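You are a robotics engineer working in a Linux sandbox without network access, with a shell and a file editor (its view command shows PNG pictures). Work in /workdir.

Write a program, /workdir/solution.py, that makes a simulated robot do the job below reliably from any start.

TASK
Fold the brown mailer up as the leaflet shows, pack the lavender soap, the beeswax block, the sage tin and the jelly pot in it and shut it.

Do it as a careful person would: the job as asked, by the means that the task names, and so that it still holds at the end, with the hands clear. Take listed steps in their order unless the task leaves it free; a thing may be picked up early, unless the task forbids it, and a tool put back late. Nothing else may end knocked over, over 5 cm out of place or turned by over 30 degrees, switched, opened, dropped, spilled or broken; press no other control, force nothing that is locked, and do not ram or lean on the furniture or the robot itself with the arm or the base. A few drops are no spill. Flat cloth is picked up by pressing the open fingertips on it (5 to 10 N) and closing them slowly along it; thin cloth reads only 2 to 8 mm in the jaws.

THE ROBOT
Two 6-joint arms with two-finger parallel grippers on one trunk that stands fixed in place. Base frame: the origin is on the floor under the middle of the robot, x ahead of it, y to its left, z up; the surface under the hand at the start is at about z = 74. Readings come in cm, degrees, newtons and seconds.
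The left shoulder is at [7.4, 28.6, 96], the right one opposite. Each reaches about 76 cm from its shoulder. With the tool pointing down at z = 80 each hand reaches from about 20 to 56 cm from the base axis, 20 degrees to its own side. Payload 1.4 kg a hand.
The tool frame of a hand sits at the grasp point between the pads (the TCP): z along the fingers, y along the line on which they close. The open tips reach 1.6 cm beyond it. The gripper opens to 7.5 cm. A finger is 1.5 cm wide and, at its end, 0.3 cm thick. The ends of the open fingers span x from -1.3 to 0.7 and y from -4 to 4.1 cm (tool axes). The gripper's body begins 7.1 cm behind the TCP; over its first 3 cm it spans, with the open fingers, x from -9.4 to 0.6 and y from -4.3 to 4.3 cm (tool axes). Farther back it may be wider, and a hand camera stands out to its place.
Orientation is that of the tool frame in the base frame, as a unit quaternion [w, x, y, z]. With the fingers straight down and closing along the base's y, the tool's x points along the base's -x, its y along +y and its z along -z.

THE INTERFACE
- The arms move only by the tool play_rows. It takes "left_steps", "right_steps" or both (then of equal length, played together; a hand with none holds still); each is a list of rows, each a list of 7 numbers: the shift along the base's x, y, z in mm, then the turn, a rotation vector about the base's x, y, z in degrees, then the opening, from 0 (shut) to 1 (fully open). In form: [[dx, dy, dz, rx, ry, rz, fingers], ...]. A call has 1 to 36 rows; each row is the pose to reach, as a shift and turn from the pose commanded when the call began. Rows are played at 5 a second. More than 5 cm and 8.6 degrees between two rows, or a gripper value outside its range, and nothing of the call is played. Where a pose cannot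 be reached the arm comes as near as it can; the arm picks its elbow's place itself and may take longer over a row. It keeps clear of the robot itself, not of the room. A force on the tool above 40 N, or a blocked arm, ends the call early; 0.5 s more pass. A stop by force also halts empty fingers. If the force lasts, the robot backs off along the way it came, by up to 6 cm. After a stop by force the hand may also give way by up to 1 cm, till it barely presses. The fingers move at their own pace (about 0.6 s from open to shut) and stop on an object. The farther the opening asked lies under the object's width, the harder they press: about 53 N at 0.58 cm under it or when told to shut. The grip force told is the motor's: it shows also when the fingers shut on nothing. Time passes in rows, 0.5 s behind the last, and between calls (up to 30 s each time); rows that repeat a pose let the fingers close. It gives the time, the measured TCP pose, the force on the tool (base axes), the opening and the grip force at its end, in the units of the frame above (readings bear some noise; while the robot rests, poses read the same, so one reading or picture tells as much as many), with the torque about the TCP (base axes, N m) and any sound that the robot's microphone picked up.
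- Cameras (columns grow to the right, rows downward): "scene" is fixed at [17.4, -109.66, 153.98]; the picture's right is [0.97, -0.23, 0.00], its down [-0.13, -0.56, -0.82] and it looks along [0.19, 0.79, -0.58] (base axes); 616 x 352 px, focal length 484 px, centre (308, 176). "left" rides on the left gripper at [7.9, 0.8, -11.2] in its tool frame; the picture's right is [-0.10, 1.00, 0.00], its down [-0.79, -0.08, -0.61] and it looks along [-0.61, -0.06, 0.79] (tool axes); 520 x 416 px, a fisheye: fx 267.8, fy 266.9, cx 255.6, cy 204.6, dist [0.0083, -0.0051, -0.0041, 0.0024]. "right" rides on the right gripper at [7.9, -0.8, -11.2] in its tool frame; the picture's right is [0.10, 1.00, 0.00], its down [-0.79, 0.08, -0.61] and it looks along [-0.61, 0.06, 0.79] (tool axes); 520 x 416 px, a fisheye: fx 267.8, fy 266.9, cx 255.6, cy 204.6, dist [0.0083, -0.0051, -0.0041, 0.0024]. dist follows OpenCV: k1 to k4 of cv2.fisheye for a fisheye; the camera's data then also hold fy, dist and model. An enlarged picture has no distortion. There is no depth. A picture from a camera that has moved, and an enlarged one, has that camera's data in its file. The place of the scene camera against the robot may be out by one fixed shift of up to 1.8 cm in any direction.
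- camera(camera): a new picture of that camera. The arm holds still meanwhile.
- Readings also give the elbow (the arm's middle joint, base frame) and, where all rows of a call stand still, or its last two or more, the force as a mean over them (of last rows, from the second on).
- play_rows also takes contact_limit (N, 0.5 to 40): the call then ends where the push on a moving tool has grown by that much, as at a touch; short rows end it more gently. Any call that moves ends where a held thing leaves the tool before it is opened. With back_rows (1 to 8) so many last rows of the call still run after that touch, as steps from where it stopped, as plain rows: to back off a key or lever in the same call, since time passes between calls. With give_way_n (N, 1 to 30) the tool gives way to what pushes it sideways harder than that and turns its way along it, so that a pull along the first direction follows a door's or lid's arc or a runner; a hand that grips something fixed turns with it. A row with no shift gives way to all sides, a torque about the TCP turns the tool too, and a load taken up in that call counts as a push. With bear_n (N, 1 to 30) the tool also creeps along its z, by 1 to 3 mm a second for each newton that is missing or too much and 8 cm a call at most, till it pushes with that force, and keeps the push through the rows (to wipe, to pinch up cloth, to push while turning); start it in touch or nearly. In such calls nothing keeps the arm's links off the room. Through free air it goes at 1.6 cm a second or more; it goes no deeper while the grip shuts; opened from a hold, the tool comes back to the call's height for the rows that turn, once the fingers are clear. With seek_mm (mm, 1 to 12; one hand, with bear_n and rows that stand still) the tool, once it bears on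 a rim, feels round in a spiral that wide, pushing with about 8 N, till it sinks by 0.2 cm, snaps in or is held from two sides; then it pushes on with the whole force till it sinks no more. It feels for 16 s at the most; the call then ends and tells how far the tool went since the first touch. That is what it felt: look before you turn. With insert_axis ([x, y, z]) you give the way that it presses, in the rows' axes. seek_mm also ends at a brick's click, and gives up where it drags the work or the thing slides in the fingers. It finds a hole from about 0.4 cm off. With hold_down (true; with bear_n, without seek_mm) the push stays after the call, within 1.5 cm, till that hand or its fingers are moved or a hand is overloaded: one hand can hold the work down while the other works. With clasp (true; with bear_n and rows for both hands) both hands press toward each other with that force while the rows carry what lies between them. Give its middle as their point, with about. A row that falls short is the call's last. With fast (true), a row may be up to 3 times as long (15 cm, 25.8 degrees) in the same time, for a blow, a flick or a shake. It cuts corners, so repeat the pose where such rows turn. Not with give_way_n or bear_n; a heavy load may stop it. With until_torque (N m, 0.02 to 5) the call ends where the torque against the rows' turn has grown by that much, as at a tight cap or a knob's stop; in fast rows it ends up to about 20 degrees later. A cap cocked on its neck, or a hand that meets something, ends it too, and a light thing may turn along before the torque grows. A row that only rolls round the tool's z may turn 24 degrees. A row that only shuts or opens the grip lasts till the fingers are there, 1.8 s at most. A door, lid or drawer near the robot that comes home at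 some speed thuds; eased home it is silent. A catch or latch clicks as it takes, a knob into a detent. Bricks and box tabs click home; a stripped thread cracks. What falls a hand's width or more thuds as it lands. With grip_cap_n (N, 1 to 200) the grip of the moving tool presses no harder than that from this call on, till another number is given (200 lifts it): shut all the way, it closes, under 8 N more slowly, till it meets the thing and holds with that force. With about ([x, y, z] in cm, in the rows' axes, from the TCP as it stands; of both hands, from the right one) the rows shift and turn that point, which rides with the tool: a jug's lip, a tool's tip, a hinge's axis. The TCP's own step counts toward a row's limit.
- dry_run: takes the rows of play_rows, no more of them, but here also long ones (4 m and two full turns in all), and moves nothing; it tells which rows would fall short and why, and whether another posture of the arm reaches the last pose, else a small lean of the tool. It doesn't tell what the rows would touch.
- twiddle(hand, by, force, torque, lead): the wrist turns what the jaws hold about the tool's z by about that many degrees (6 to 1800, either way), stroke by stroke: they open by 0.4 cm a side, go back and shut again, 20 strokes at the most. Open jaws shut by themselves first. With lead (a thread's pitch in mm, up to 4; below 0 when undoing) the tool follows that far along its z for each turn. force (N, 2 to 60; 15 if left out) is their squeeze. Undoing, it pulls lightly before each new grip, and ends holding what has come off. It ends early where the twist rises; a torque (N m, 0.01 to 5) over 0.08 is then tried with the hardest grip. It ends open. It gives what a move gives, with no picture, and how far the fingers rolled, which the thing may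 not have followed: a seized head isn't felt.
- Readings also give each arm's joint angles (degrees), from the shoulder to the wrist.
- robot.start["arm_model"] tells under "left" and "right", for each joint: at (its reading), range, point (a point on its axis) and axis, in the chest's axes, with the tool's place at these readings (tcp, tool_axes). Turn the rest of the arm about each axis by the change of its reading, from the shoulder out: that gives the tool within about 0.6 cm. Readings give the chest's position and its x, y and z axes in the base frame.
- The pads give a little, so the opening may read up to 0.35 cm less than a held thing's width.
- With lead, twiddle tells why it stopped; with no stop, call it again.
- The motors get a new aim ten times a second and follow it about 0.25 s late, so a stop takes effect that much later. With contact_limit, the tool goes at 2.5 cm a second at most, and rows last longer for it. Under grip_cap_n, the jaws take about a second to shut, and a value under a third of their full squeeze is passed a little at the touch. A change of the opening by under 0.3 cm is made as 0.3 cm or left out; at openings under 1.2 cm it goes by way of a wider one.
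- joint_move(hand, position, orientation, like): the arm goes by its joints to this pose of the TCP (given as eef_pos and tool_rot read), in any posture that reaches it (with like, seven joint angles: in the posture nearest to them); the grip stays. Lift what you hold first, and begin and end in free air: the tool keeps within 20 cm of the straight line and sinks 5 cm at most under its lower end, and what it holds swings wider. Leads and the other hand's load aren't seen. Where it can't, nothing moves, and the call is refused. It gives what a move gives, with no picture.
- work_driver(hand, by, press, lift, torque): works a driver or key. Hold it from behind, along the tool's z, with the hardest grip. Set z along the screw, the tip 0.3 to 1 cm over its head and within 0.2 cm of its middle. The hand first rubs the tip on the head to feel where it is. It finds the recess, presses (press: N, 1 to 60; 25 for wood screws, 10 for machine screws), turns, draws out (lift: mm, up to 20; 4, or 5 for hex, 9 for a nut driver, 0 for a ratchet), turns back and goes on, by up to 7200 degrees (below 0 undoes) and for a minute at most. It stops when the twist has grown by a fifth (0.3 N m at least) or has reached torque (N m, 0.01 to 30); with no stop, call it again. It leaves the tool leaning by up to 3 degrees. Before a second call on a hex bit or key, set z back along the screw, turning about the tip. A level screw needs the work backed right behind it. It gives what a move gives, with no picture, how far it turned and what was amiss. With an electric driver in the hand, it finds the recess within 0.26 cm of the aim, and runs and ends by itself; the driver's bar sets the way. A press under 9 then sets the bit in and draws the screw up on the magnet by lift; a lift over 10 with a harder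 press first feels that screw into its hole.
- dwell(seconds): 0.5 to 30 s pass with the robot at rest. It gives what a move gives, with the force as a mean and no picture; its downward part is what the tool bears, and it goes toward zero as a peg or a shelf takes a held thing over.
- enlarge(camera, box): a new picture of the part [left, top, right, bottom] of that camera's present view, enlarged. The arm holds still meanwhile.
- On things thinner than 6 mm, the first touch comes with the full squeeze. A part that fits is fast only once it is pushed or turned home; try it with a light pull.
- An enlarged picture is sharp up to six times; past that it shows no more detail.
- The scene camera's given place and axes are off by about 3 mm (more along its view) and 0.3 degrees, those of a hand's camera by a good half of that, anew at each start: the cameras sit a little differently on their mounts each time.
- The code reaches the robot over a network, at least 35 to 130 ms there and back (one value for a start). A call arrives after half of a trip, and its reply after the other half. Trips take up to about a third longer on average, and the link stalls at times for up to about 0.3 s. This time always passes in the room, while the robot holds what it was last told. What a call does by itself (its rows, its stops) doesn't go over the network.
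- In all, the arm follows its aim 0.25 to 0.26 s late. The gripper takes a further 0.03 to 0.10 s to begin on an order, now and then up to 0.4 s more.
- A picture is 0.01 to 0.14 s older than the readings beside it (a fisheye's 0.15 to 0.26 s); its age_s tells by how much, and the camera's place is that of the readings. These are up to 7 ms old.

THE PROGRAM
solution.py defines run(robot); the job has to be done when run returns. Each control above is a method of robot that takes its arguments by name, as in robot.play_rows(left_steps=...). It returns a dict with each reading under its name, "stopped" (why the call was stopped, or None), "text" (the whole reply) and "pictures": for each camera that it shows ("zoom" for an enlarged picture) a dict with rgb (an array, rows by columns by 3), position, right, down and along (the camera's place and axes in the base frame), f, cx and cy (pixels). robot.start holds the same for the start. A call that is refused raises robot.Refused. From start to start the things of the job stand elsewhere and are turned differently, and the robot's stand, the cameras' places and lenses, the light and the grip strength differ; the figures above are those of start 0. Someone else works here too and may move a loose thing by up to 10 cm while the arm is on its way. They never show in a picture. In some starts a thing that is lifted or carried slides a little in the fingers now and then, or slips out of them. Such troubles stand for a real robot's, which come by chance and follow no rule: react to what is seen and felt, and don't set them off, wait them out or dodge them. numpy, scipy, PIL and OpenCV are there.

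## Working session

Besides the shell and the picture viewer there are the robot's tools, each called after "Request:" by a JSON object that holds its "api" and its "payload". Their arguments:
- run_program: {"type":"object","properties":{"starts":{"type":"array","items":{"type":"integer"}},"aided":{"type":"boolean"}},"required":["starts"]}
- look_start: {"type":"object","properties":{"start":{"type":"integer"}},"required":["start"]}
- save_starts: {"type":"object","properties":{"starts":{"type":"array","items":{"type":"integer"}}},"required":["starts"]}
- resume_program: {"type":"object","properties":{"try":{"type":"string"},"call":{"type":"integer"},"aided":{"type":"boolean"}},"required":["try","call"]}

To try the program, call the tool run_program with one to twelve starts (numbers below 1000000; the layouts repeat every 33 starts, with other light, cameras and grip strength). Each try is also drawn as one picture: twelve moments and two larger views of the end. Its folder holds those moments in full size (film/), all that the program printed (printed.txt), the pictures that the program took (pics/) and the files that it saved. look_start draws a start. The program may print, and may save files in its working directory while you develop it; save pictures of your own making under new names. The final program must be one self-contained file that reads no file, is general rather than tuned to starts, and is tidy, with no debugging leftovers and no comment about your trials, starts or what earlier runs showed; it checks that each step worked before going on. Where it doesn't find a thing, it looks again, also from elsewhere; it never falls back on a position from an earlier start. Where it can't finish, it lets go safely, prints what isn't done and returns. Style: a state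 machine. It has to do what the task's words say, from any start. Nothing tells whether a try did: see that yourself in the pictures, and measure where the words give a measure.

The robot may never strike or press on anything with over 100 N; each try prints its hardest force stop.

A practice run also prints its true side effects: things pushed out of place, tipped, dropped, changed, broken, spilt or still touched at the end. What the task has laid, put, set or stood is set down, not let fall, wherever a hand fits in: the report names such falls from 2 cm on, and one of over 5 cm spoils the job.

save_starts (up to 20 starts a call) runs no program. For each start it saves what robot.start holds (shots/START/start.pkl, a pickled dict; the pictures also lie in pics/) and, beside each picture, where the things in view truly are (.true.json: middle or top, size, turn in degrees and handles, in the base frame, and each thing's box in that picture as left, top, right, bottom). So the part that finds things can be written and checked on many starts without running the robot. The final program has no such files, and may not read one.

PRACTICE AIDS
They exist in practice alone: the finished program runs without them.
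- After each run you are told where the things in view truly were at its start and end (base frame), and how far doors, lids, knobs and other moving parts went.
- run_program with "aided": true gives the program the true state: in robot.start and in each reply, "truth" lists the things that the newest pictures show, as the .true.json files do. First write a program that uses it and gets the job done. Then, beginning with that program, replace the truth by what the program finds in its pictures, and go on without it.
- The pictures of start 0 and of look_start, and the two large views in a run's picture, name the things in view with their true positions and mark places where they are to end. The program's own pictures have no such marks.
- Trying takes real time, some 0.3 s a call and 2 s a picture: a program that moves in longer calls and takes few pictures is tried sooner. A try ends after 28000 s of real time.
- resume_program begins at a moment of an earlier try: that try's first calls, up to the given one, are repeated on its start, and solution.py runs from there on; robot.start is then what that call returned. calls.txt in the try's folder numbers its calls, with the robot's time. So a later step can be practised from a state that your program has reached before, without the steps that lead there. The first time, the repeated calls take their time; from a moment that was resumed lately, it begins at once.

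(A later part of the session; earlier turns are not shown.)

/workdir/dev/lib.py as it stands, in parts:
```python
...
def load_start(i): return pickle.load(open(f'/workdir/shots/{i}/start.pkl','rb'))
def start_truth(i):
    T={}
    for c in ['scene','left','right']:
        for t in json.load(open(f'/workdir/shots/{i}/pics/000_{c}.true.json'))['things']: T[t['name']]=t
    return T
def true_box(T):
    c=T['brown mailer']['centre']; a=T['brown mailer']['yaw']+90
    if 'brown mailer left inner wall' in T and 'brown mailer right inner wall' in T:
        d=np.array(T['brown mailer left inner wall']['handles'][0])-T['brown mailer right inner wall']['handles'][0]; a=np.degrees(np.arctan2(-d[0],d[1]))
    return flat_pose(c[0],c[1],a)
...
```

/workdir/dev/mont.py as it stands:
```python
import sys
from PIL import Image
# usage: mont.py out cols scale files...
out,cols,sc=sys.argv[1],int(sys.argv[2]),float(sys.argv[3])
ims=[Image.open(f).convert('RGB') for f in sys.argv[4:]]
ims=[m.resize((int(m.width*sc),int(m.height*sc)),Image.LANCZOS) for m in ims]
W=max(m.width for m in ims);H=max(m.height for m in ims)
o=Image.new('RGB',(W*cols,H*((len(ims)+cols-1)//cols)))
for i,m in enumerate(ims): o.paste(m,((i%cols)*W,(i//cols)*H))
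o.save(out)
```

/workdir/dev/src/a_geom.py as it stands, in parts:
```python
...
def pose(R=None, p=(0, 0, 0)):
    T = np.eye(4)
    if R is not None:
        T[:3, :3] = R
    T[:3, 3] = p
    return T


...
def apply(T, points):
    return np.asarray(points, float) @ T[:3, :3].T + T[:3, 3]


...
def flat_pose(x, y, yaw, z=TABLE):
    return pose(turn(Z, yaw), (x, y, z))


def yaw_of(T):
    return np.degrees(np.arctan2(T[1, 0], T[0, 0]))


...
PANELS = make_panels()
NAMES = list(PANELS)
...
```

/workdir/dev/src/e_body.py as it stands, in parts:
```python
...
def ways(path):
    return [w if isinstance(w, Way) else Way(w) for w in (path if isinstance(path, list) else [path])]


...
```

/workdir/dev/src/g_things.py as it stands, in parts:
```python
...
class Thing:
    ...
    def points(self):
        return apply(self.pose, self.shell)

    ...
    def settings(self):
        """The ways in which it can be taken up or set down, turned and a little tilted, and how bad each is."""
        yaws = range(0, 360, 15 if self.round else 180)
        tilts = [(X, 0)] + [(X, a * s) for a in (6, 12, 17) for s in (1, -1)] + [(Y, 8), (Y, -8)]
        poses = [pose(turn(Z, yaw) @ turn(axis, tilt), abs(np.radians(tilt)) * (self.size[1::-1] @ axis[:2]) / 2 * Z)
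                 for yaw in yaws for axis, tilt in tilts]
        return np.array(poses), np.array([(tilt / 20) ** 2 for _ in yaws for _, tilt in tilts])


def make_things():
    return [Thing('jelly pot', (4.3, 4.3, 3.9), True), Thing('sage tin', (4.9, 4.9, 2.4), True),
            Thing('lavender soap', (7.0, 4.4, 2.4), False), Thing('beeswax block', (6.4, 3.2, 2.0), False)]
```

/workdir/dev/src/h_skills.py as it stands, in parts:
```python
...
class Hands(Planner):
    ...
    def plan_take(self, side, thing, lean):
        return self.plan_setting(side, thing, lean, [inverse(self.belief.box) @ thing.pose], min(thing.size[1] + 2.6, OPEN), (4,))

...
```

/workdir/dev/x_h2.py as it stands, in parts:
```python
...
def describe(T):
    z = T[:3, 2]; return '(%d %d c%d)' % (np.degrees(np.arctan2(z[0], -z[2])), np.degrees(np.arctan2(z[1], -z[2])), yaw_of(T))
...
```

```bash
cd /workdir/dev/old; for f in x_e14.py x_e15.py x_e18.py x_e24.py x_e26.py x_e27.py x_e28.py x_e29.py x_e30.py; do echo "### $f"; cat $f; done
```

```text
### x_e14.py
def hold_at(b, o, u, v, s, force=28, look=False):
    H = hand([u, v, CARD + .25], dirn(10, 25 * s), heading(-120 * s))
    go(b, {o: Way(up(H, 3), 0)})
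    if look: b.settle([o]); b.look(o)
    press(b, o, H, force); tell(b, 'hold', o)
def run(robot):
    b = dev_start(robot); w, o, s = 'left', 'right', 1
    go(b, {'left': hand([-2, 12, 16], dirn(5, -10), heading(160)), 'right': hand([-2, -12, 16], dirn(5, 10), heading(200))})
    b.look('left'); b.look('right')
    hold_at(b, o, 3, -3, s, look=True)
    flick(b, w, 'backearL', (8.9, 15.2), -90, 180, top=50); sync(b)
    let_go(b, o); hold_at(b, o, 9.5, -11, s, 18)
    save_state(b, 'a')
    S = spatula(1, 1, 64, 15, 5)
    go(b, {w: [Way(S([11, 18, 3]), 5), S([11, 16.5, .7])]}, speed=1.5); b.settle([w]); b.look(w)
    go(b, {w: [S([11, 15.3, .2]), S([11, 14, .2]), S([11, 11, .4])]}, speed=.7); zoom(b); tell(b, 'under', w)
    for v, z in ((9.8, .7), (8.5, .7), (7.5, .7)):
        go(b, {w: S([11, v, z])}, speed=.5); zoom(b); tell(b, 'under', w)
    b.shoot(w)
    let_go(b, o, 4); tell(b, 'free', w); hold_at(b, o, 1.5, -1, s, 28); zoom(b); tell(b, 'held', w)
    save_state(b, 'b')
    k = .045
    for phi in (20, 35, 50):
        t, f = wall_pt(1, phi, 5, 7.8); k = insist(b, w, S(t), f, 0 * Z, k, 'push %d' % phi); zoom(b)
    go(b, {w: [S(wall_pt(1, 18, 5, 8)[0]), S([11, 12, 2]), S([11, 17.5, 2])]}, speed=1); zoom(b); tell(b, 'off', w); sync(b)
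    save_state(b, 'c')
### x_e15.py
def run(robot):
    b = resume(robot); w, o, s = 'left', 'right', 1
    truth_box(b); let_go(b, o, 3); hold_at(b, o, -1, 3, s, 32, du=20)
    F = lambda tip, du=0, dv=-62: hand(tip, dirn(du, dv), -X)
    go(b, {w: [Way(F([16, 19, 4]), 0), F([16, 16, 1.2])]}, speed=1.5); b.settle([w]); b.look(w)
    go(b, {w: F([16, 10.8, .9])}, speed=.7); tell(b, 'under', w); zoom(b)
    k, most = 1.5, 43
    def at(phi, r, v, T=F, off=.6):
        p, n = wall_at(1, phi, r, v, off); return Way(T(p), 0, k * max(0, strain(phi, most)) / r * n)
    for phi in (30, 50, 65, 80):
        shove(b, w, o, [at(phi, 10.3, 10.3)]); tell(b, 'push %d' % phi, w, o)
    zoom(b); most = 75
    shove(b, w, o, [at(55, 10.3, 10.3), at(25, 10.3, 10.3)]); tell(b, 'relaxed', w)
    shove(b, w, o, [at(20, 7.5, 8)]); tell(b, 'moved', w); zoom(b)
    for phi in (45, 70, 90, 110):
        shove(b, w, o, [at(phi, 7.5, 7.5, lambda p: F(p, 0, -55))]); tell(b, 'push %d' % phi, w, o)
    zoom(b); b.robot.dwell(seconds=20); tell(b, 'dwelt', w, o); most = 110
    shove(b, w, o, [at(80, 7.5, 7.5), at(48, 7.5, 7.5), at(45, 7.5, 17)]); tell(b, 'relaxed', w); zoom(b)
    save_state(b, 'a')
### x_e18.py
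def overfold(b, w, o, s, most, to):
    hold_at(b, o, -1, -14.5 * s, s, 28, du=5, dv=32, cam=-170)
    F = lambda tip: hand(tip, dirn(0, -58 * s), -X)
    def at(phi, r=11, v=10.5, off=.6):
        p, n = wall_at(1, phi, r, v * s, off); return Way(F(p), 0, 35 * max(0, strain(phi, most)) / strain(max(phi, most), most) / r * n)
    a = rest_of(most) - 14
    trav(b, w, at(a, v=17)); b.settle([w]); b.look(w); go(b, {w: at(a)})
    shove(b, w, o, [at(p) for p in np.linspace(a, to, 8)[1:]]); tell(b, 'pushed', w, o); zoom(b)
    most = to; a = rest_of(most) - 14
    shove(b, w, o, [at(p) for p in np.linspace(to, a, 5)[1:]] + [at(a, v=17)]); let_go(b, o, 4); b.belief.expect('back', a + 10, 9); b.belief.nudged(.5, 2); b.look(w); b.look(o); tell(b, 'relaxed', w)
def run(robot):
    b = resume(robot); w, o, s = 'left', 'right', 1
    truth_box(b); let_go(b, o, 5)
    overfold(b, w, o, s, 98, 137)
    trav(b, o, hand([-4, -24, 14], dirn(5, 32), heading(-170)))
    p, R = on_panel(b, 'wingL', (19.5, 11.6), {**b.belief.angles, 'wingL': 8}); out = R @ X; a = unit(-R[:, 1] * np.cos(.6) - out * np.sin(.6))
    G = hand(p, a, -out)
    trav(b, w, Way(pose(p=-6 * a) @ G, 5)); b.settle([w]); b.look(w)
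    go(b, {w: G}, speed=1); b.settle([w], .25); pinch(b, w); tell(b, 'pinched', w); zoom(b)
    goal = flat_pose(41, 0, 0); T = here(b, w)
    b.move({w: [up(b.belief.box @ T, .5), up(goal @ T, .5), goal @ T]}, speed=1.5); b.belief.box = goal; b.settle([w], .3); b.belief.nudged(1, 3); b.look(w); b.look(o); tell(b, 'carried', w); zoom(b)
    save_state(b, 'a')
    T = here(b, w); go(b, {w: up(about(T[:3, 3], Y, 8) @ T, 2.2)}, speed=1); b.settle([w], .3); zoom(b); tell(b, 'tilted', w)
    P = lambda tip, lean=34, g=7.5: pad(tip, leaning(5, lean), heading(-85), X, g)
    trav(b, o, Way(P([-14.5, -4, 6]), 7.5)); go(b, {o: P([-14, -4, .6])}); b.settle([o]); go(b, {o: P([-11.2, -4, .4])}, speed=.7); b.settle([o], .2); zoom(b); tell(b, 'under', o)
    go(b, {w: T}, speed=1); pinch(b, w, 5); go(b, {w: pose(p=-7 * a) @ G}); tell(b, 'released', w); zoom(b)
    save_state(b, 'b')
    w, o, s = o, w, -s
    hold_at(b, o, 1.5, 4, s, 32, du=3, dv=32, cam=-90); zoom(b)
    def at(phi, most=0, r=4.6):
        p, n = wall_at(-1, phi, r, -4, .14); g = np.interp(phi, [20, 60], [7.5, 3]); lean = np.interp(phi, [60, 140], [34, 20])
        if phi < 54:
            p = wall_at(-1, phi, 6.23, -4, .14)[0] + (6.23 - r) * leaning(0, 34); n = unit(n + .8 * X)
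        return Way(P(p, lean, g), g, 42 * max(0, strain(phi, most)) / strain(max(phi, most), most) / r * n)
    for phi in (35, 60, 90, 120, 150):
        shove(b, w, o, [at(phi - 15), at(phi)]); tell(b, 'push %d' % phi, w, o); zoom(b)
    shove(b, w, o, [at(125, 150), at(100, 150), at(70, 150)]); go(b, {w: pose(p=[-1, 0, 5]) @ here(b, w)}); b.belief.expect('front', 80, 12); b.belief.nudged(.5, 2); b.look(w); zoom(b); tell(b, 'relaxed', w)
    save_state(b, 'd')
### x_e24.py
def run(robot):
    b = resume(robot); w, o, s = 'left', 'right', 1; V = -6.5
    truth_box(b); b.belief.expect('back', 73, 1); b.belief.expect('front', 0, .2)
    P = lambda tip, lean=43, g=7.5: pad(tip, leaning(15, lean), heading(-75), X, g)
    K = lambda phi, r=9: hand(wall_at(1, phi, r, 4, -.45)[0], dirn(35, -10), Y)
    trav(b, o, Way(P([-13.6, V, 1.6], 40), 7.5)); b.settle([o]); b.look(o); go(b, {o: P([-13.6, V, 1.5], 40)}); b.settle([o])
    trav(b, w, Way(K(92), 0)); b.settle([w], .3)
    go(b, {w: [K(p) for p in (75, 65, 55, 42)]}, speed=.8); b.settle([w], .3); tell(b, 'rocked', w)
    go(b, {o: P([-9.2, V, 1.5])}, speed=.8, contact_limit=12); tell(b, 'under', o)
    go(b, {w: [K(p) for p in (55, 65, 75, 90)]}, speed=.8); tell(b, 'released', w, o); truth_box(b)
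    w, o, s = o, w, -s
    Hh = hand([.8, 3.8, CARD + .25], dirn(3, -21), heading(125))
    go(b, {o: [up(Hh, 3), up(Hh, 1)]}, speed=1.5); b.settle([o], .3); go(b, {o: Way(Hh, None, -28 * Z)}); tell(b, 'held', o, w); truth_box(b)
    def at(phi, most=0, r=5.0, F=None):
        p, n = wall_at(-1, phi, r, V, .14); g = np.interp(phi, [25, 50], [6, 2.4]); lean = np.interp(phi, [60, 140], [43, 48])
        if phi < 47: p = wall_at(-1, phi, 6.23, V, .14)[0] + np.interp(phi, [20, 47], [3, 1.23]) * leaning(0, 43); n = unit(n + .4 * X)
        return Way(P(p, lean, g), g, (33 * max(0, strain(phi, most)) / max(strain(max(phi, most), most), 14) / r if F is None else F) * n)
    shove(b, w, o, [at(p) for p in (40, 50, 60, 75, 90, 105, 120, 135)]); tell(b, 'pushed', w, o)
    for p, F in ((143, 8), (147, 11)):
        shove(b, w, o, [at(p, F=F)]); tell(b, 'press %d' % F, w, o)
    b.robot.dwell(seconds=20); tell(b, 'dwelt', w)
    shove(b, w, o, [at(135, 150), at(115, 150), at(95, 150), at(88, 150)]); go(b, {w: pose(p=-5 * leaning(0, 30)) @ here(b, w)}); tell(b, 'relaxed', w)
    let_go(b, o, 3); truth_box(b)
    trav(b, w, hand([-4, -22, 14], dirn(0, 30), -Y)); trav(b, o, hand([-2, 22, 16], dirn(0, -30), Y))
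    w, o, s = 'left', 'right', 1; most = 141
    hold_at(b, o, -1, -14.5 * s, s, 28, du=5, dv=32, cam=-170); a = b.belief.angles['back'] - 8
    trav(b, w, wing_way(s, a, most, v=17)); b.settle([w]); b.look(w); go(b, {w: wing_way(s, a, most)})
    shove(b, w, o, [wing_way(s, p, most) for p in np.linspace(a, 148, 8)[1:]] + [wing_way(s, 158, most, M=55)])
    b.robot.dwell(seconds=20); tell(b, 'dwelt', w)
    shove(b, w, o, [wing_way(s, p, 150) for p in np.linspace(140, 72, 5)] + [wing_way(s, 72, 150, v=18)]); let_go(b, o, 4)
    b.belief.expect('back', 84, 6); b.belief.expect('wingL', 20, 2); b.belief.nudged(.3, 1); b.look(w); b.look(o); tell(b, 'relaxed', w)
    save_state(b, 'a'); truth_box(b)
    hold_at(b, o, .5, -5.5, s, 24, du=10, dv=22, cam=-95, look=True); truth_box(b)
    fold_ear(b, w, o, 'frontearL', 1, -1); truth_box(b); fold_ear(b, w, o, 'backearL', 1, 1); zoom(b); tell(b, 'ears', w)
    save_state(b, 'b')
### x_e26.py
def run(robot):
    b = resume(robot); truth_box(b); w, o, s = 'right', 'left', -1; most = 125
    trav(b, w, hand([-4, -22, 14], dirn(0, 30), -Y))
    hold_at(b, o, 1.2, 14.3, s, 28, du=3, dv=32, cam=-170)
    trav(b, w, front_way(52, most, v=3, off=1.2)); b.settle([w]); b.look(w); truth_box(b)
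    shove(b, w, o, [front_way(p, most, v=3) for p in (60, 75, 90, 105, 120, 135)]); tell(b, 'pushed', w, o)
    for p, F in ((143, 10), (147, 13)):
        shove(b, w, o, [front_way(p, v=3, F=F)]); tell(b, 'press %d' % F, w, o)
    b.robot.dwell(seconds=25); tell(b, 'dwelt', w)
    shove(b, w, o, [front_way(p, 150, v=3) for p in (135, 115, 95, 80)]); go(b, {w: pose(p=-5 * leaning(0, 30)) @ here(b, w)}); tell(b, 'relaxed', w)
    let_go(b, o, 3); truth_box(b)
    trav(b, w, hand([-4, -22, 14], dirn(0, 30), -Y)); trav(b, o, hand([-2, 22, 16], dirn(0, -30), Y))
    save_state(b, 'a')
    w, o, s = 'left', 'right', 1
    hold_at(b, o, .5, -5.5, s, 24, du=10, dv=22, cam=-95, look=True); truth_box(b)
    fold_ear(b, w, o, 'frontearL', 1, -1); truth_box(b); fold_ear(b, w, o, 'backearL', 1, 1); zoom(b); tell(b, 'ears', w)
    save_state(b, 'b')
### x_e27.py
def run(robot):
    b = resume(robot); truth_box(b); w, o, s = 'left', 'right', 1
    A = b.belief.angles; W = lambda p, **k: ear_way(A, 'frontearL', p, s, -1, **k)
    trav(b, w, W(40, r=6.5)); b.settle([w]); go(b, {w: W(48)})
    shove(b, w, o, [W(p, most=129) for p in np.linspace(60, 158, 7)], speed=1); b.robot.dwell(seconds=10); tell(b, 'over', w)
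    shove(b, w, o, [W(p, most=158) for p in np.linspace(150, 66, 5)], speed=1); go(b, {w: pose(p=[0, 5 * s, 4]) @ here(b, w)}); tell(b, 'ear', w); truth_box(b)
    N = lambda p, **k: front_way(p, 150, v=5.5, s=1, **k)
    trav(b, w, N(62, off=1.2)); b.settle([w]); go(b, {w: [N(75), N(90), N(98, F=3)]}, speed=.8); tell(b, 'front', w)
    go(b, {w: [N(80), N(62, off=1.2)]}); tell(b, 'front off', w); truth_box(b)
    let_go(b, o, 2); hold_at(b, o, -1.5, -5.5, s, 24, du=14, dv=22, cam=-95)
    trav(b, w, wing_way(s, 60, 150, v=17)); b.settle([w]); go(b, {w: wing_way(s, 60, 150)})
    go(b, {w: [wing_way(s, p, 150) for p in (75, 90, 104)]}, speed=1); tell(b, 'back', w)
    go(b, {w: [wing_way(s, p, 150) for p in (90, 75)] + [wing_way(s, 75, 150, v=18)]}); tell(b, 'back off', w); truth_box(b); zoom(b)
    save_state(b, 'a')
    raise_flap(b, w, s); zoom(b)
    save_state(b, 'b')
### x_e28.py
def run(robot):
    b = resume(robot); truth_box(b); w, o, s, S = 'left', 'right', 1, 'L'
    trav(b, w, lid_way(s, 62, 150, v=17)); b.settle([w]); go(b, {w: lid_way(s, 62, 150)})
    go(b, {w: [lid_way(s, p, 150) for p in (75, 90, 100)]}, speed=1); tell(b, 'back', w)
    go(b, {w: [lid_way(s, p, 150) for p in (90, 75)] + [lid_way(s, 75, 150, v=18)]}); tell(b, 'back off', w); truth_box(b)
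    W = lambda *a, **k: flap_way(S, *a, **k)
    trav(b, w, W(25, 4, 35, 0, 0, r=8)); b.settle([w], .3); b.look(w)
    save_state(b, 'a')
    for row in (((30, 4, 35, 0, 0), (60, 8, 32, 0, 1.5), (88, 18, 28, 0, 3)), ((90, 35, 22, 0, 4), (90, 55, 15, 0, 4.5)), ((90, 72, 8, 3, 5), (90, 88, 0, 6.8, 5)), ((90, 105, 0, 6.2, 5), (90, 120, 0, 5, 5)), ((90, 135, 0, 4.1, 5), (90, 150, 0, 3.1, 4)), ((90, 165, 0, 2.1, 2), (90, 180, 0, .9, 0))):
        shove(b, w, o, [W(*a) for a in row]); tell(b, 'roll %d' % row[-1][1], w); zoom(b)
    go(b, {w: W(90, 180, 0, .3, 0)}, hold=3); tell(b, 'squeezed', w)
    go(b, {w: Way(W(90, 180, 0, .9, 0).T, 3)}, hold=2); let_go(b, w, 8); tell(b, 'open', w); zoom(b); b.shoot(w)
    save_state(b, 'b')
### x_e29.py
def run(robot):
    b = resume(robot); truth_box(b); w, o, s, S = 'right', 'left', -1, 'R'
    let_go(b, w, 3); trav(b, w, hand([-4, -22, 14], dirn(0, 30), -Y))
    hold_at(b, o, -1.5, 3, s, 24, du=14, dv=15, cam=-95, look=True); truth_box(b)
    bend(b, w, o, 'frontearR', 'frontearR', (-8.2, -13.5), 150, 8, dwell=15); truth_box(b)
    bend(b, w, o, 'backearR', 'backearR', (8.2, -13.5), 143, 8, dwell=15); truth_box(b)
    raise_flap(b, w, s, 80); truth_box(b)
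    bend(b, w, o, 'front', 'front', (-10.5, -5.5), 96, 30, 143, back_to=70); truth_box(b)
    bend(b, w, o, 'back', 'lid', (16, -7.5), 98, 30, 143, back_to=72); truth_box(b)
    W = lambda *a, **k: flap_way(S, *a, **k)
    trav(b, w, W(25, 4, 35, 0, 0, r=8)); b.settle([w], .3); b.look(w)
    save_state(b, 'a')
    for row in (((30, 4, 35, 0, 0), (60, 8, 32, 0, 1.5), (88, 18, 28, 0, 3)), ((90, 35, 22, 0, 4), (90, 55, 15, 0, 4.5)), ((90, 72, 8, 3, 5), (90, 88, 0, 6.8, 5)), ((90, 105, 0, 6.2, 5), (90, 120, 0, 5, 5)), ((90, 135, 0, 4.1, 5), (90, 150, 0, 3.1, 4)), ((90, 165, 0, 2.1, 2), (90, 180, 0, .9, 0))):
        shove(b, w, o, [W(*a) for a in row]); tell(b, 'roll %d' % row[-1][1], w); zoom(b)
    go(b, {w: W(90, 180, 0, .3, 0)}, hold=3); tell(b, 'squeezed', w)
    go(b, {w: Way(W(90, 180, 0, .9, 0).T, 3)}, hold=2); let_go(b, w, 8); tell(b, 'open', w); zoom(b); b.shoot(w)
    save_state(b, 'b')
### x_e30.py
def run(robot):
    b = resume(robot); truth_box(b); w, o, s, S = 'right', 'left', -1, 'R'
    let_go(b, w, 3); trav(b, w, hand([-4, -22, 14], dirn(0, 30), -Y))
    hold_at(b, o, -1.5, 4.5, s, 24, du=14, dv=22, cam=-95, look=True); truth_box(b)
    bend(b, w, o, 'frontearR', 'frontearR', (-8.2, -13.5), 150, 8, dwell=15); truth_box(b)
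    bend(b, w, o, 'backearR', 'backearR', (8.2, -13.5), 143, 8, dwell=15); truth_box(b)
    raise_flap(b, w, s, 80); truth_box(b)
    save_state(b, 'a')
    bend(b, w, o, 'front', 'front', (-10.5, -5.5), 96, 30, 143, back_to=70); truth_box(b)
    trav(b, w, lid_way(s, 62, 150, v=17)); b.settle([w]); go(b, {w: lid_way(s, 62, 150)})
    go(b, {w: [lid_way(s, p, 150) for p in (75, 90, 100)]}, speed=1); tell(b, 'back', w)
    go(b, {w: [lid_way(s, p, 150) for p in (90, 75)] + [lid_way(s, 75, 150, v=18)]}); tell(b, 'back off', w); truth_box(b)
    W = lambda *a, **k: flap_way(S, *a, **k)
    trav(b, w, W(25, 4, 35, 0, 0, r=8)); b.settle([w], .3); b.look(w)
    save_state(b, 'b')
    for row in (((30, 4, 35, 0, 0), (60, 8, 32, 0, 1.5), (88, 18, 28, 0, 3)), ((90, 35, 22, 0, 4), (90, 55, 15, 0, 4.5)), ((90, 72, 8, 3, 5), (90, 88, 0, 6.8, 5)), ((90, 105, 0, 6.2, 5), (90, 120, 0, 5, 5)), ((90, 135, 0, 4.1, 5), (90, 150, 0, 3.1, 4)), ((90, 165, 0, 2.1, 2), (90, 180, 0, .9, 0))):
        shove(b, w, o, [W(*a) for a in row]); tell(b, 'roll %d' % row[-1][1], w); zoom(b)
    go(b, {w: W(90, 180, 0, .3, 0)}, hold=3); tell(b, 'squeezed', w)
    go(b, {w: Way(W(90, 180, 0, .9, 0).T, 3)}, hold=2); let_go(b, w, 8); tell(b, 'open', w); zoom(b); b.shoot(w)
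    save_state(b, 'c')
```

View /workdir/start0/pics/000_scene.png

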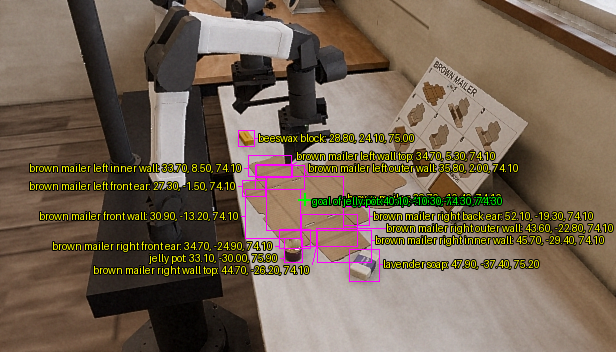

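```bash
cd /workdir/dev; cat > lay.py <<'EOF'
from lib import *
S=3.0
def tile(i):
    T=start_truth(i); B=true_box(T); im=np.full((int(90*S),int(110*S),3),255,np.uint8)
    px=lambda p:(int((55-p[1])*S),int((95-p[0])*S))
    for n in NAMES: cv2.polylines(im,[np.array([px(p) for p in apply(B,np.c_[PANELS[n][3],np.zeros(len(PANELS[n][3]))])])],True,(40,90,160),1,cv2.LINE_AA)
    for n,t in T.items():
        if n.startswith('brown mailer') or 'centre' not in t: continue
        P=flat_pose(*t['centre'][:2],t.get('yaw',0)); s=np.array(t['size'][:2])/2
        col={'l':(200,0,150),'b':(0,180,220),'s':(0,150,0),'j':(0,0,200)}.get(n[0],(90,90,90))
        cv2.polylines(im,[np.array([px(p) for p in apply(P,[(a*s[0],b*s[1],0) for a,b in((1,1),(1,-1),(-1,-1),(-1,1))])])],True,col,2,cv2.LINE_AA)
    for y in(30,-30): cv2.circle(im,px((6,y)),int(52*S),(200,200,200),1)
    cv2.line(im,px((16,55)),px((16,-55)),(0,0,0),1); cv2.rectangle(im,(0,0),(im.shape[1]-1,im.shape[0]-1),(0,0,0),1)
    cv2.putText(im,'%d (%d,%d,%d)'%(i,B[0,3],B[1,3],yaw_of(B)),(4,14),0,.45,(0,0,0),1)
    return im
t=[tile(i) for i in range(33)]; t+=[t[0]*0]*3
cv2.imwrite('m.png',np.vstack([np.hstack(t[k:k+6]) for k in range(0,36,6)]))
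print({n:{k:v for k,v in t.items()} for n,t in start_truth(0).items() if not n.startswith('brown mailer ')})
EOF
python3 lay.py
```

```text
{'brown mailer': {'name': 'brown mailer', 'centre': [39.7, -10.4, 74.1], 'size': [19.6, 12.3, 0.3], 'yaw': -72.0, 'tilt': 0, 'foot_top_z': [74.0, 74.3], 'box': [232, 61, 385, 177]}, 'lavender soap': {'name': 'lavender soap', 'centre': [47.9, -37.4, 75.2], 'size': [7.0, 4.4, 2.4], 'yaw': 47.0, 'tilt': 0, 'foot_top_z': [74.0, 76.4], 'box': [111, 152, 162, 200]}, 'beeswax block': {'name': 'beeswax block', 'centre': [28.8, 24.1, 75.0], 'size': [6.4, 3.2, 2.0], 'yaw': 102.0, 'tilt': 0, 'foot_top_z': [74.0, 76.0], 'box': [482, 73, 523, 114]}, 'sage tin': {'name': 'sage tin', 'centre': [47.7, 27.4, 75.2], 'size': [4.9, 4.9, 2.4], 'yaw': 30.0, 'tilt': 0, 'foot_top_z': [74.0, 76.4], 'box': [466, 166, 490, 194]}, 'jelly pot': {'name': 'jelly pot', 'centre': [33.1, -30.0, 75.9], 'size': [4.3, 4.3, 3.9], 'yaw': -141.0, 'tilt': 0, 'foot_top_z': [74.0, 77.9], 'box': [142, 61, 186, 104]}}
```

View /workdir/dev/m.png

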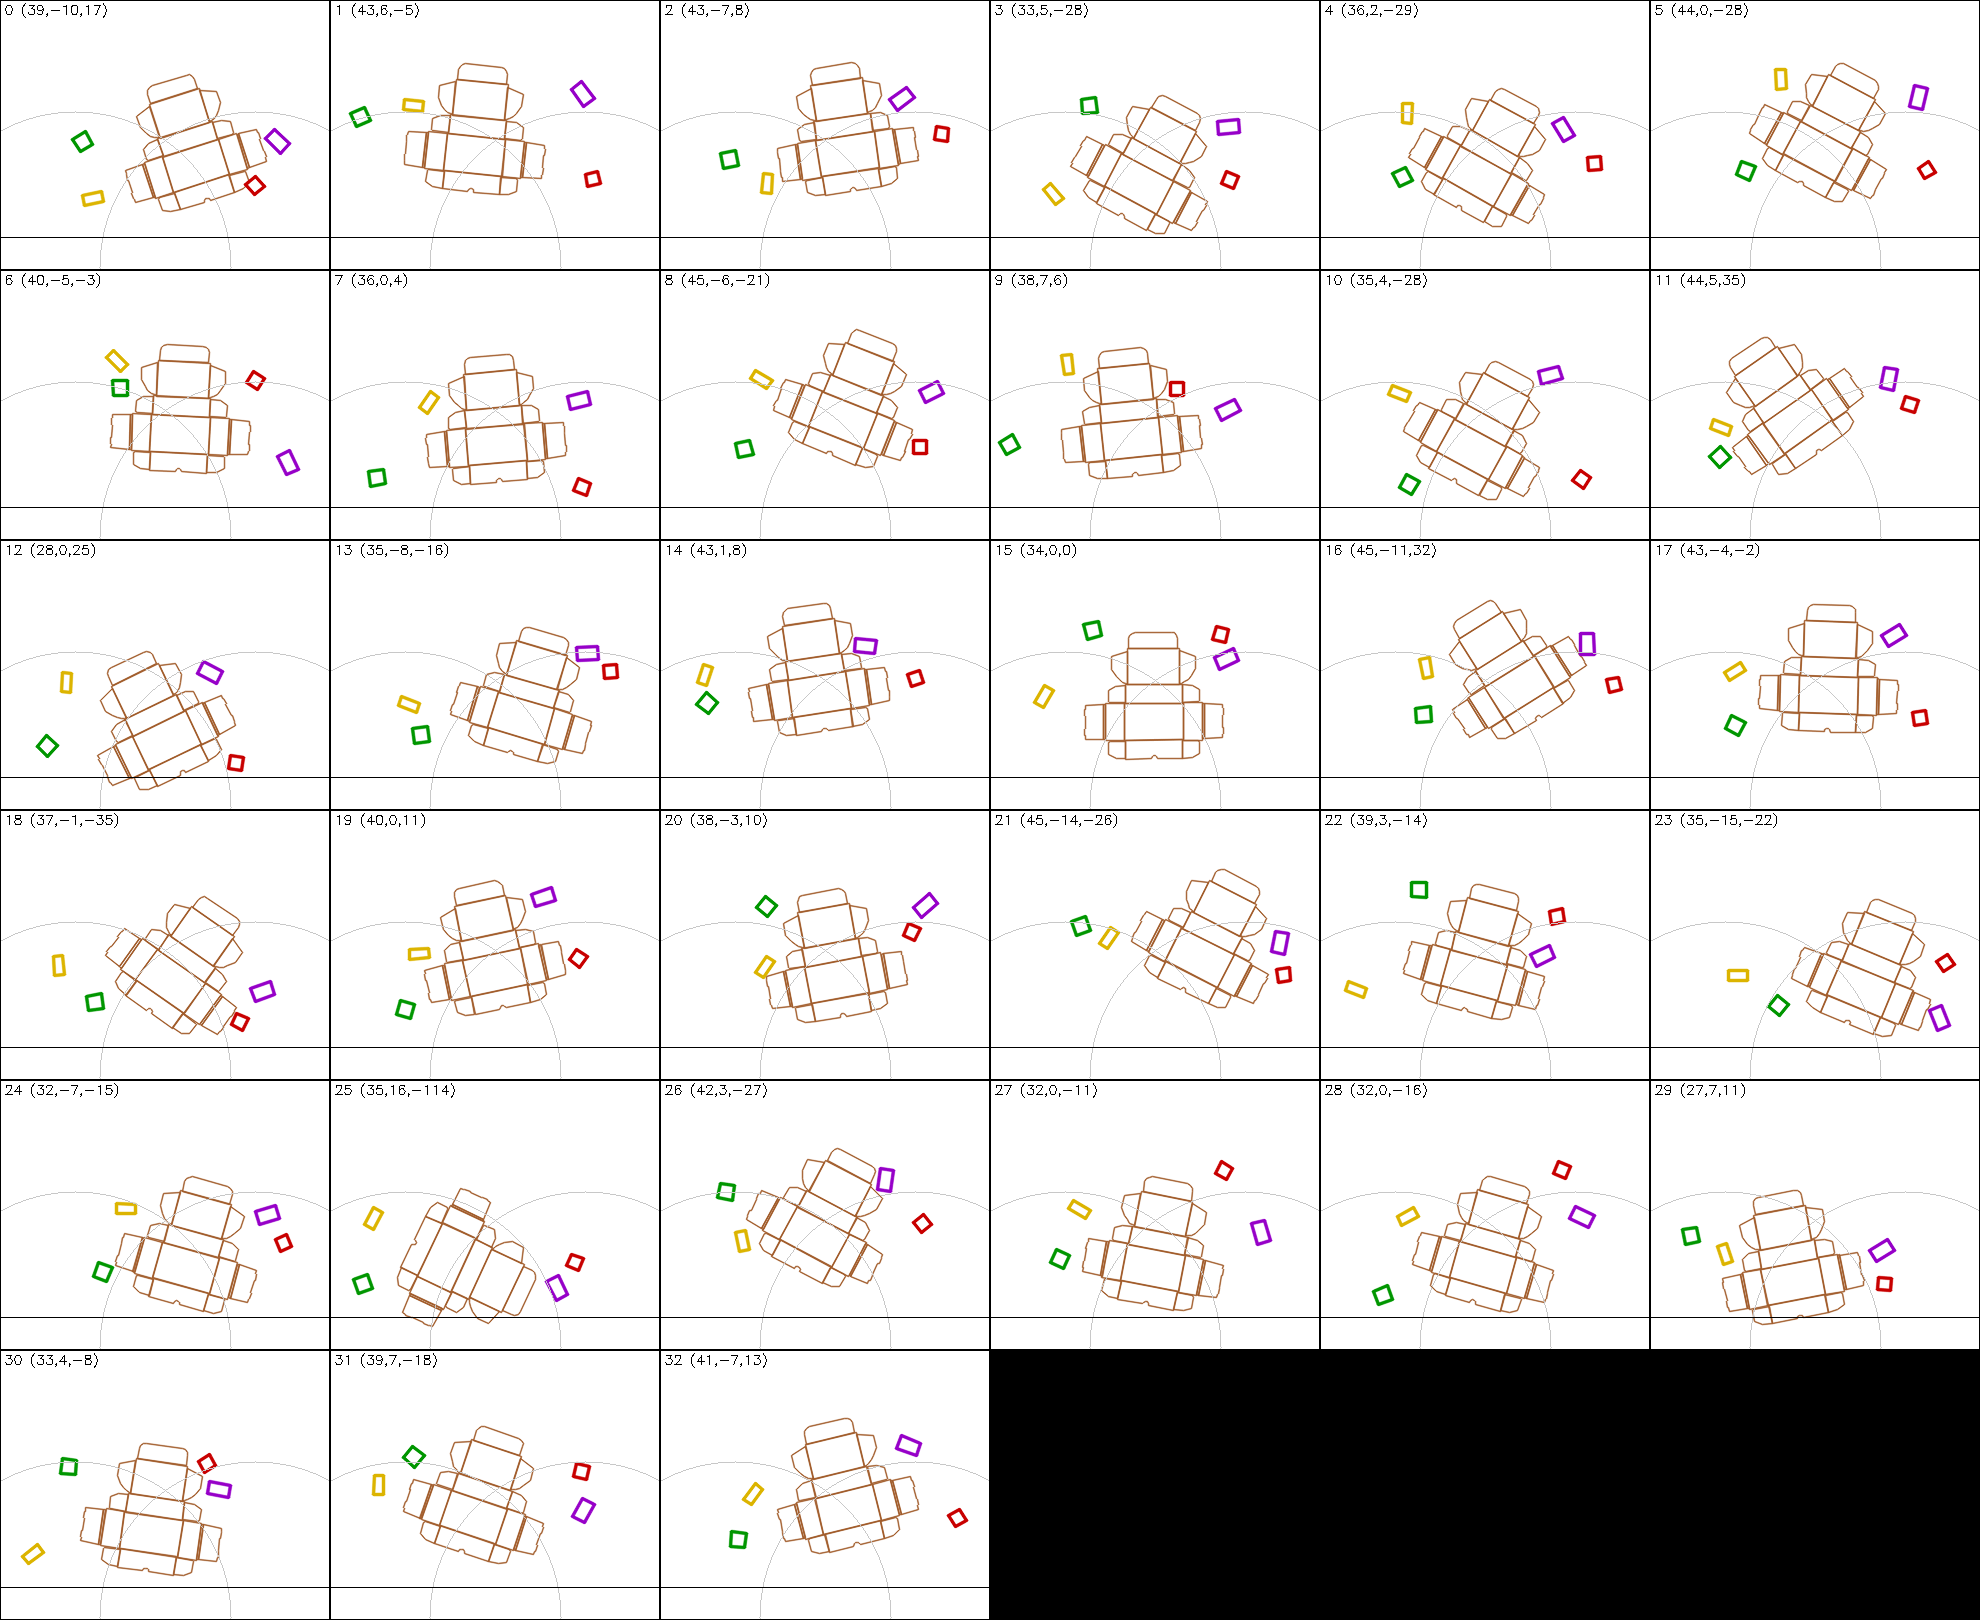

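```bash
cd /workdir/dev; python3 mont.py m.png 4 0.9 $(for i in 1 6 9 12 21 25; do echo ../shots/$i/pics/000_left.png ../shots/$i/pics/000_right.png; done); python3 - <<'EOF'
from lib import *
for i in range(0,33,3):
    s=load_start(i); print(i,s['left_eef_pos'],s['right_eef_pos'],s['chest position'],s['pictures']['scene']['position'])
EOF
```

```text
0 [26.31, 6.32, 98.24] [33.7, -20.28, 97.41] [0.01, -0.01, 96.0] [  17.4  -109.66  153.98]
3 [28.83, 17.13, 100.94] [27.56, -44.75, 98.02] [-0.01, 0.0, 96.01] [  5.26 104.15 157.14]
6 [28.64, 42.61, 98.08] [33.58, -20.51, 97.97] [-0.0, -0.01, 96.0] [ -8.9  -85.37 167.52]
9 [30.04, 25.6, 94.88] [36.57, -46.22, 94.94] [-0.01, -0.0, 96.01] [-57.94 -96.69 185.36]
12 [33.13, 21.66, 94.92] [25.28, -9.46, 100.26] [0.01, 0.01, 96.01] [ 22.13  81.95 140.83]
15 [30.86, 12.13, 95.08] [31.94, -9.15, 95.0] [-0.0, 0.0, 96.01] [  8.29 106.03 149.95]
18 [35.43, 17.64, 95.08] [34.72, -18.6, 94.96] [0.01, 0.01, 96.0] [ 23.44   9.1  180.07]
21 [29.54, 40.41, 97.67] [21.61, -51.25, 98.06] [0.0, 0.0, 95.99] [ 22.55 -73.17 157.29]
24 [27.05, 3.22, 97.82] [32.1, -22.94, 101.35] [-0.01, -0.0, 96.02] [  8.12 -21.67 206.73]
27 [38.1, 19.0, 95.1] [30.37, -13.33, 100.42] [0.0, -0.0, 96.02] [ 16.17 -96.26 165.63]
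30 [37.09, 20.96, 94.96] [26.99, -4.24, 98.15] [-0.0, -0.01, 96.01] [ 11.64 109.5  168.89]
```

View /workdir/dev/m.png

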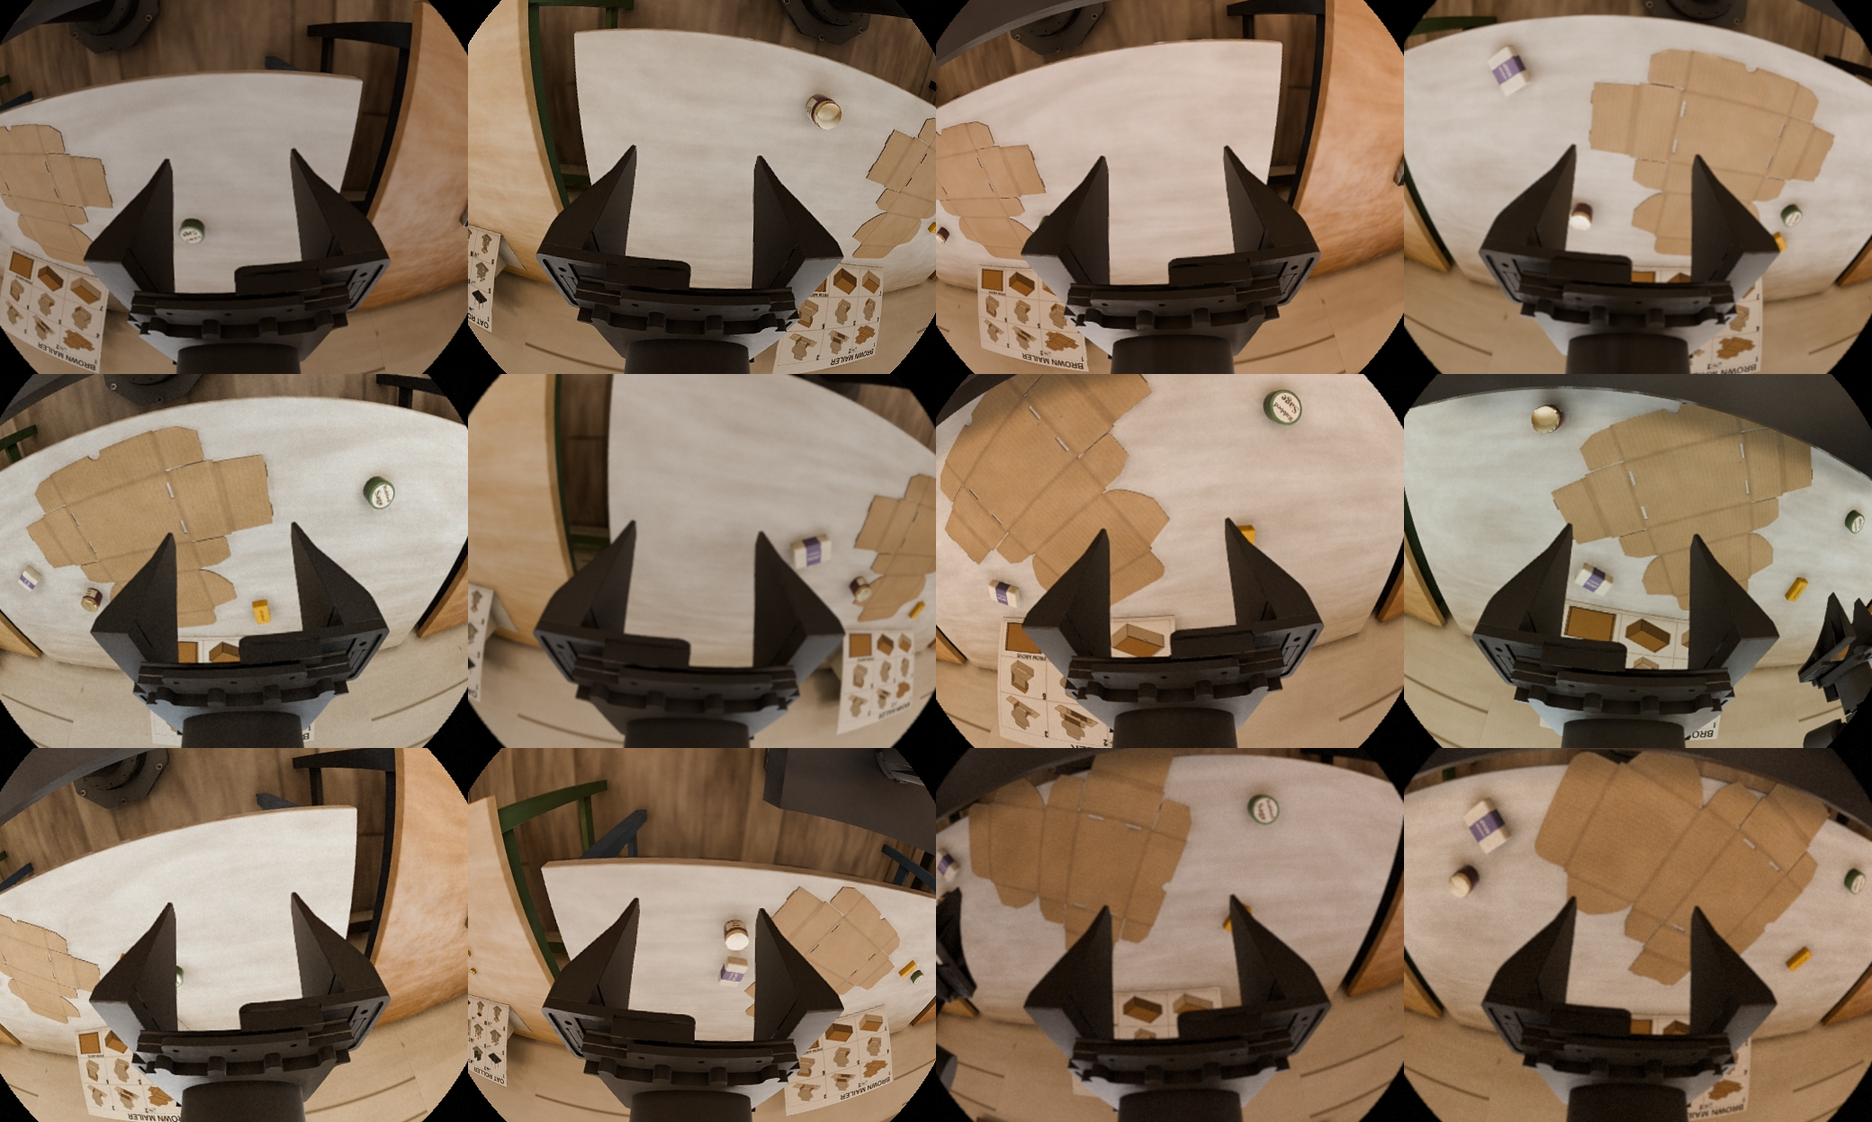

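```bash
cd /workdir/dev; cat >> off.py <<'EOF'
class Fake:
    def __init__(s,i): s.start=load_start(i); s.n=0; s.last=s.start
def fresh(i,cls=None):
    b=(cls or Hands)(Fake(i)); T=start_truth(i); b.belief.box=true_box(T); b.things=make_things()
    for g in b.things:
        t=T.get(g.name)
        if t: g.pose=flat_pose(*t['centre'][:2],t['yaw'])
    return b
EOF
cat > t.py <<'EOF'
from off import *
for i in range(33):
    b=fresh(i); out=[]
    for g in b.things:
        if g.pose is None: continue
        b.cloud=np.vstack([t.points() for t in b.things if t is not g and t.pose is not None])
        side='left' if g.pose[1,3]>0 else 'right'
        c=[b.plan_take(side,g,l).cost for l in (0,15,25,35,45)]
        if min(c)>1.0: out.append('%s %s y%d %s'%(g.name.split()[1],g.pose[:2,3],yaw_of(g.pose),np.array(c)))
    if out: print(i,*out,sep='  ')
EOF
time python3 t.py
```

```text
19  soap [ 65.9 -16.1] y107 [inf inf inf inf inf]
real	0m11.517s
user	0m11.437s
sys	0m0.180s
```

```bash
cd /workdir/dev; sed -i 's/for a in (6, 12, 17) for s/for a in (6, 12, 17, 24, 30) for s/' src/g_things.py; cat > t.py <<'EOF'
from off import *
for i in range(33):
    b=fresh(i); out=[]
    for g in b.things:
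        if g.pose is None: continue
        b.cloud=np.vstack([t.points() for t in b.things if t is not g and t.pose is not None])
        side='left' if g.pose[1,3]>0 else 'right'
        c=[b.plan_take(side,g,l) for l in (0,15,25,35,45)]; k=min(c,key=lambda c:c.cost)
        if k.cost>.45: out.append('%s %s y%d %s %s'%(g.name.split()[1],g.pose[:2,3],yaw_of(g.pose),np.array([x.cost for x in c]),describe(b.belief.box@k.ways[0].T)))
    if out: print(i,*out,sep='  ')
print(b.arms['left'].chain.range, b.arms['left'].chain.points)
EOF
time python3 t.py
```

```text
12  pot [ 20.7 -23.6] y-99 [1.  1.2 1.1 1.2 1.3] (-10 4 c-114)
19  soap [ 65.9 -16.1] y107 [1.4 1.4 1.4 1.5 1.5] (23 7 c106)
[[-148.  173.]
 [ -88.  118.]
 [   2.  175.]
 [ -88.   88.]
 [   2.  178.]
 [-118.  118.]] [[  6.   30.   91.9]
 [  7.5  28.7  96. ]
 [ 11.1  25.6 122. ]
 [ 30.1   9.3 124.6]
 [ 33.1   6.7 117.2]
 [ 30.2   9.3 113.7]]
real	0m14.224s
user	0m14.161s
sys	0m0.260s
```

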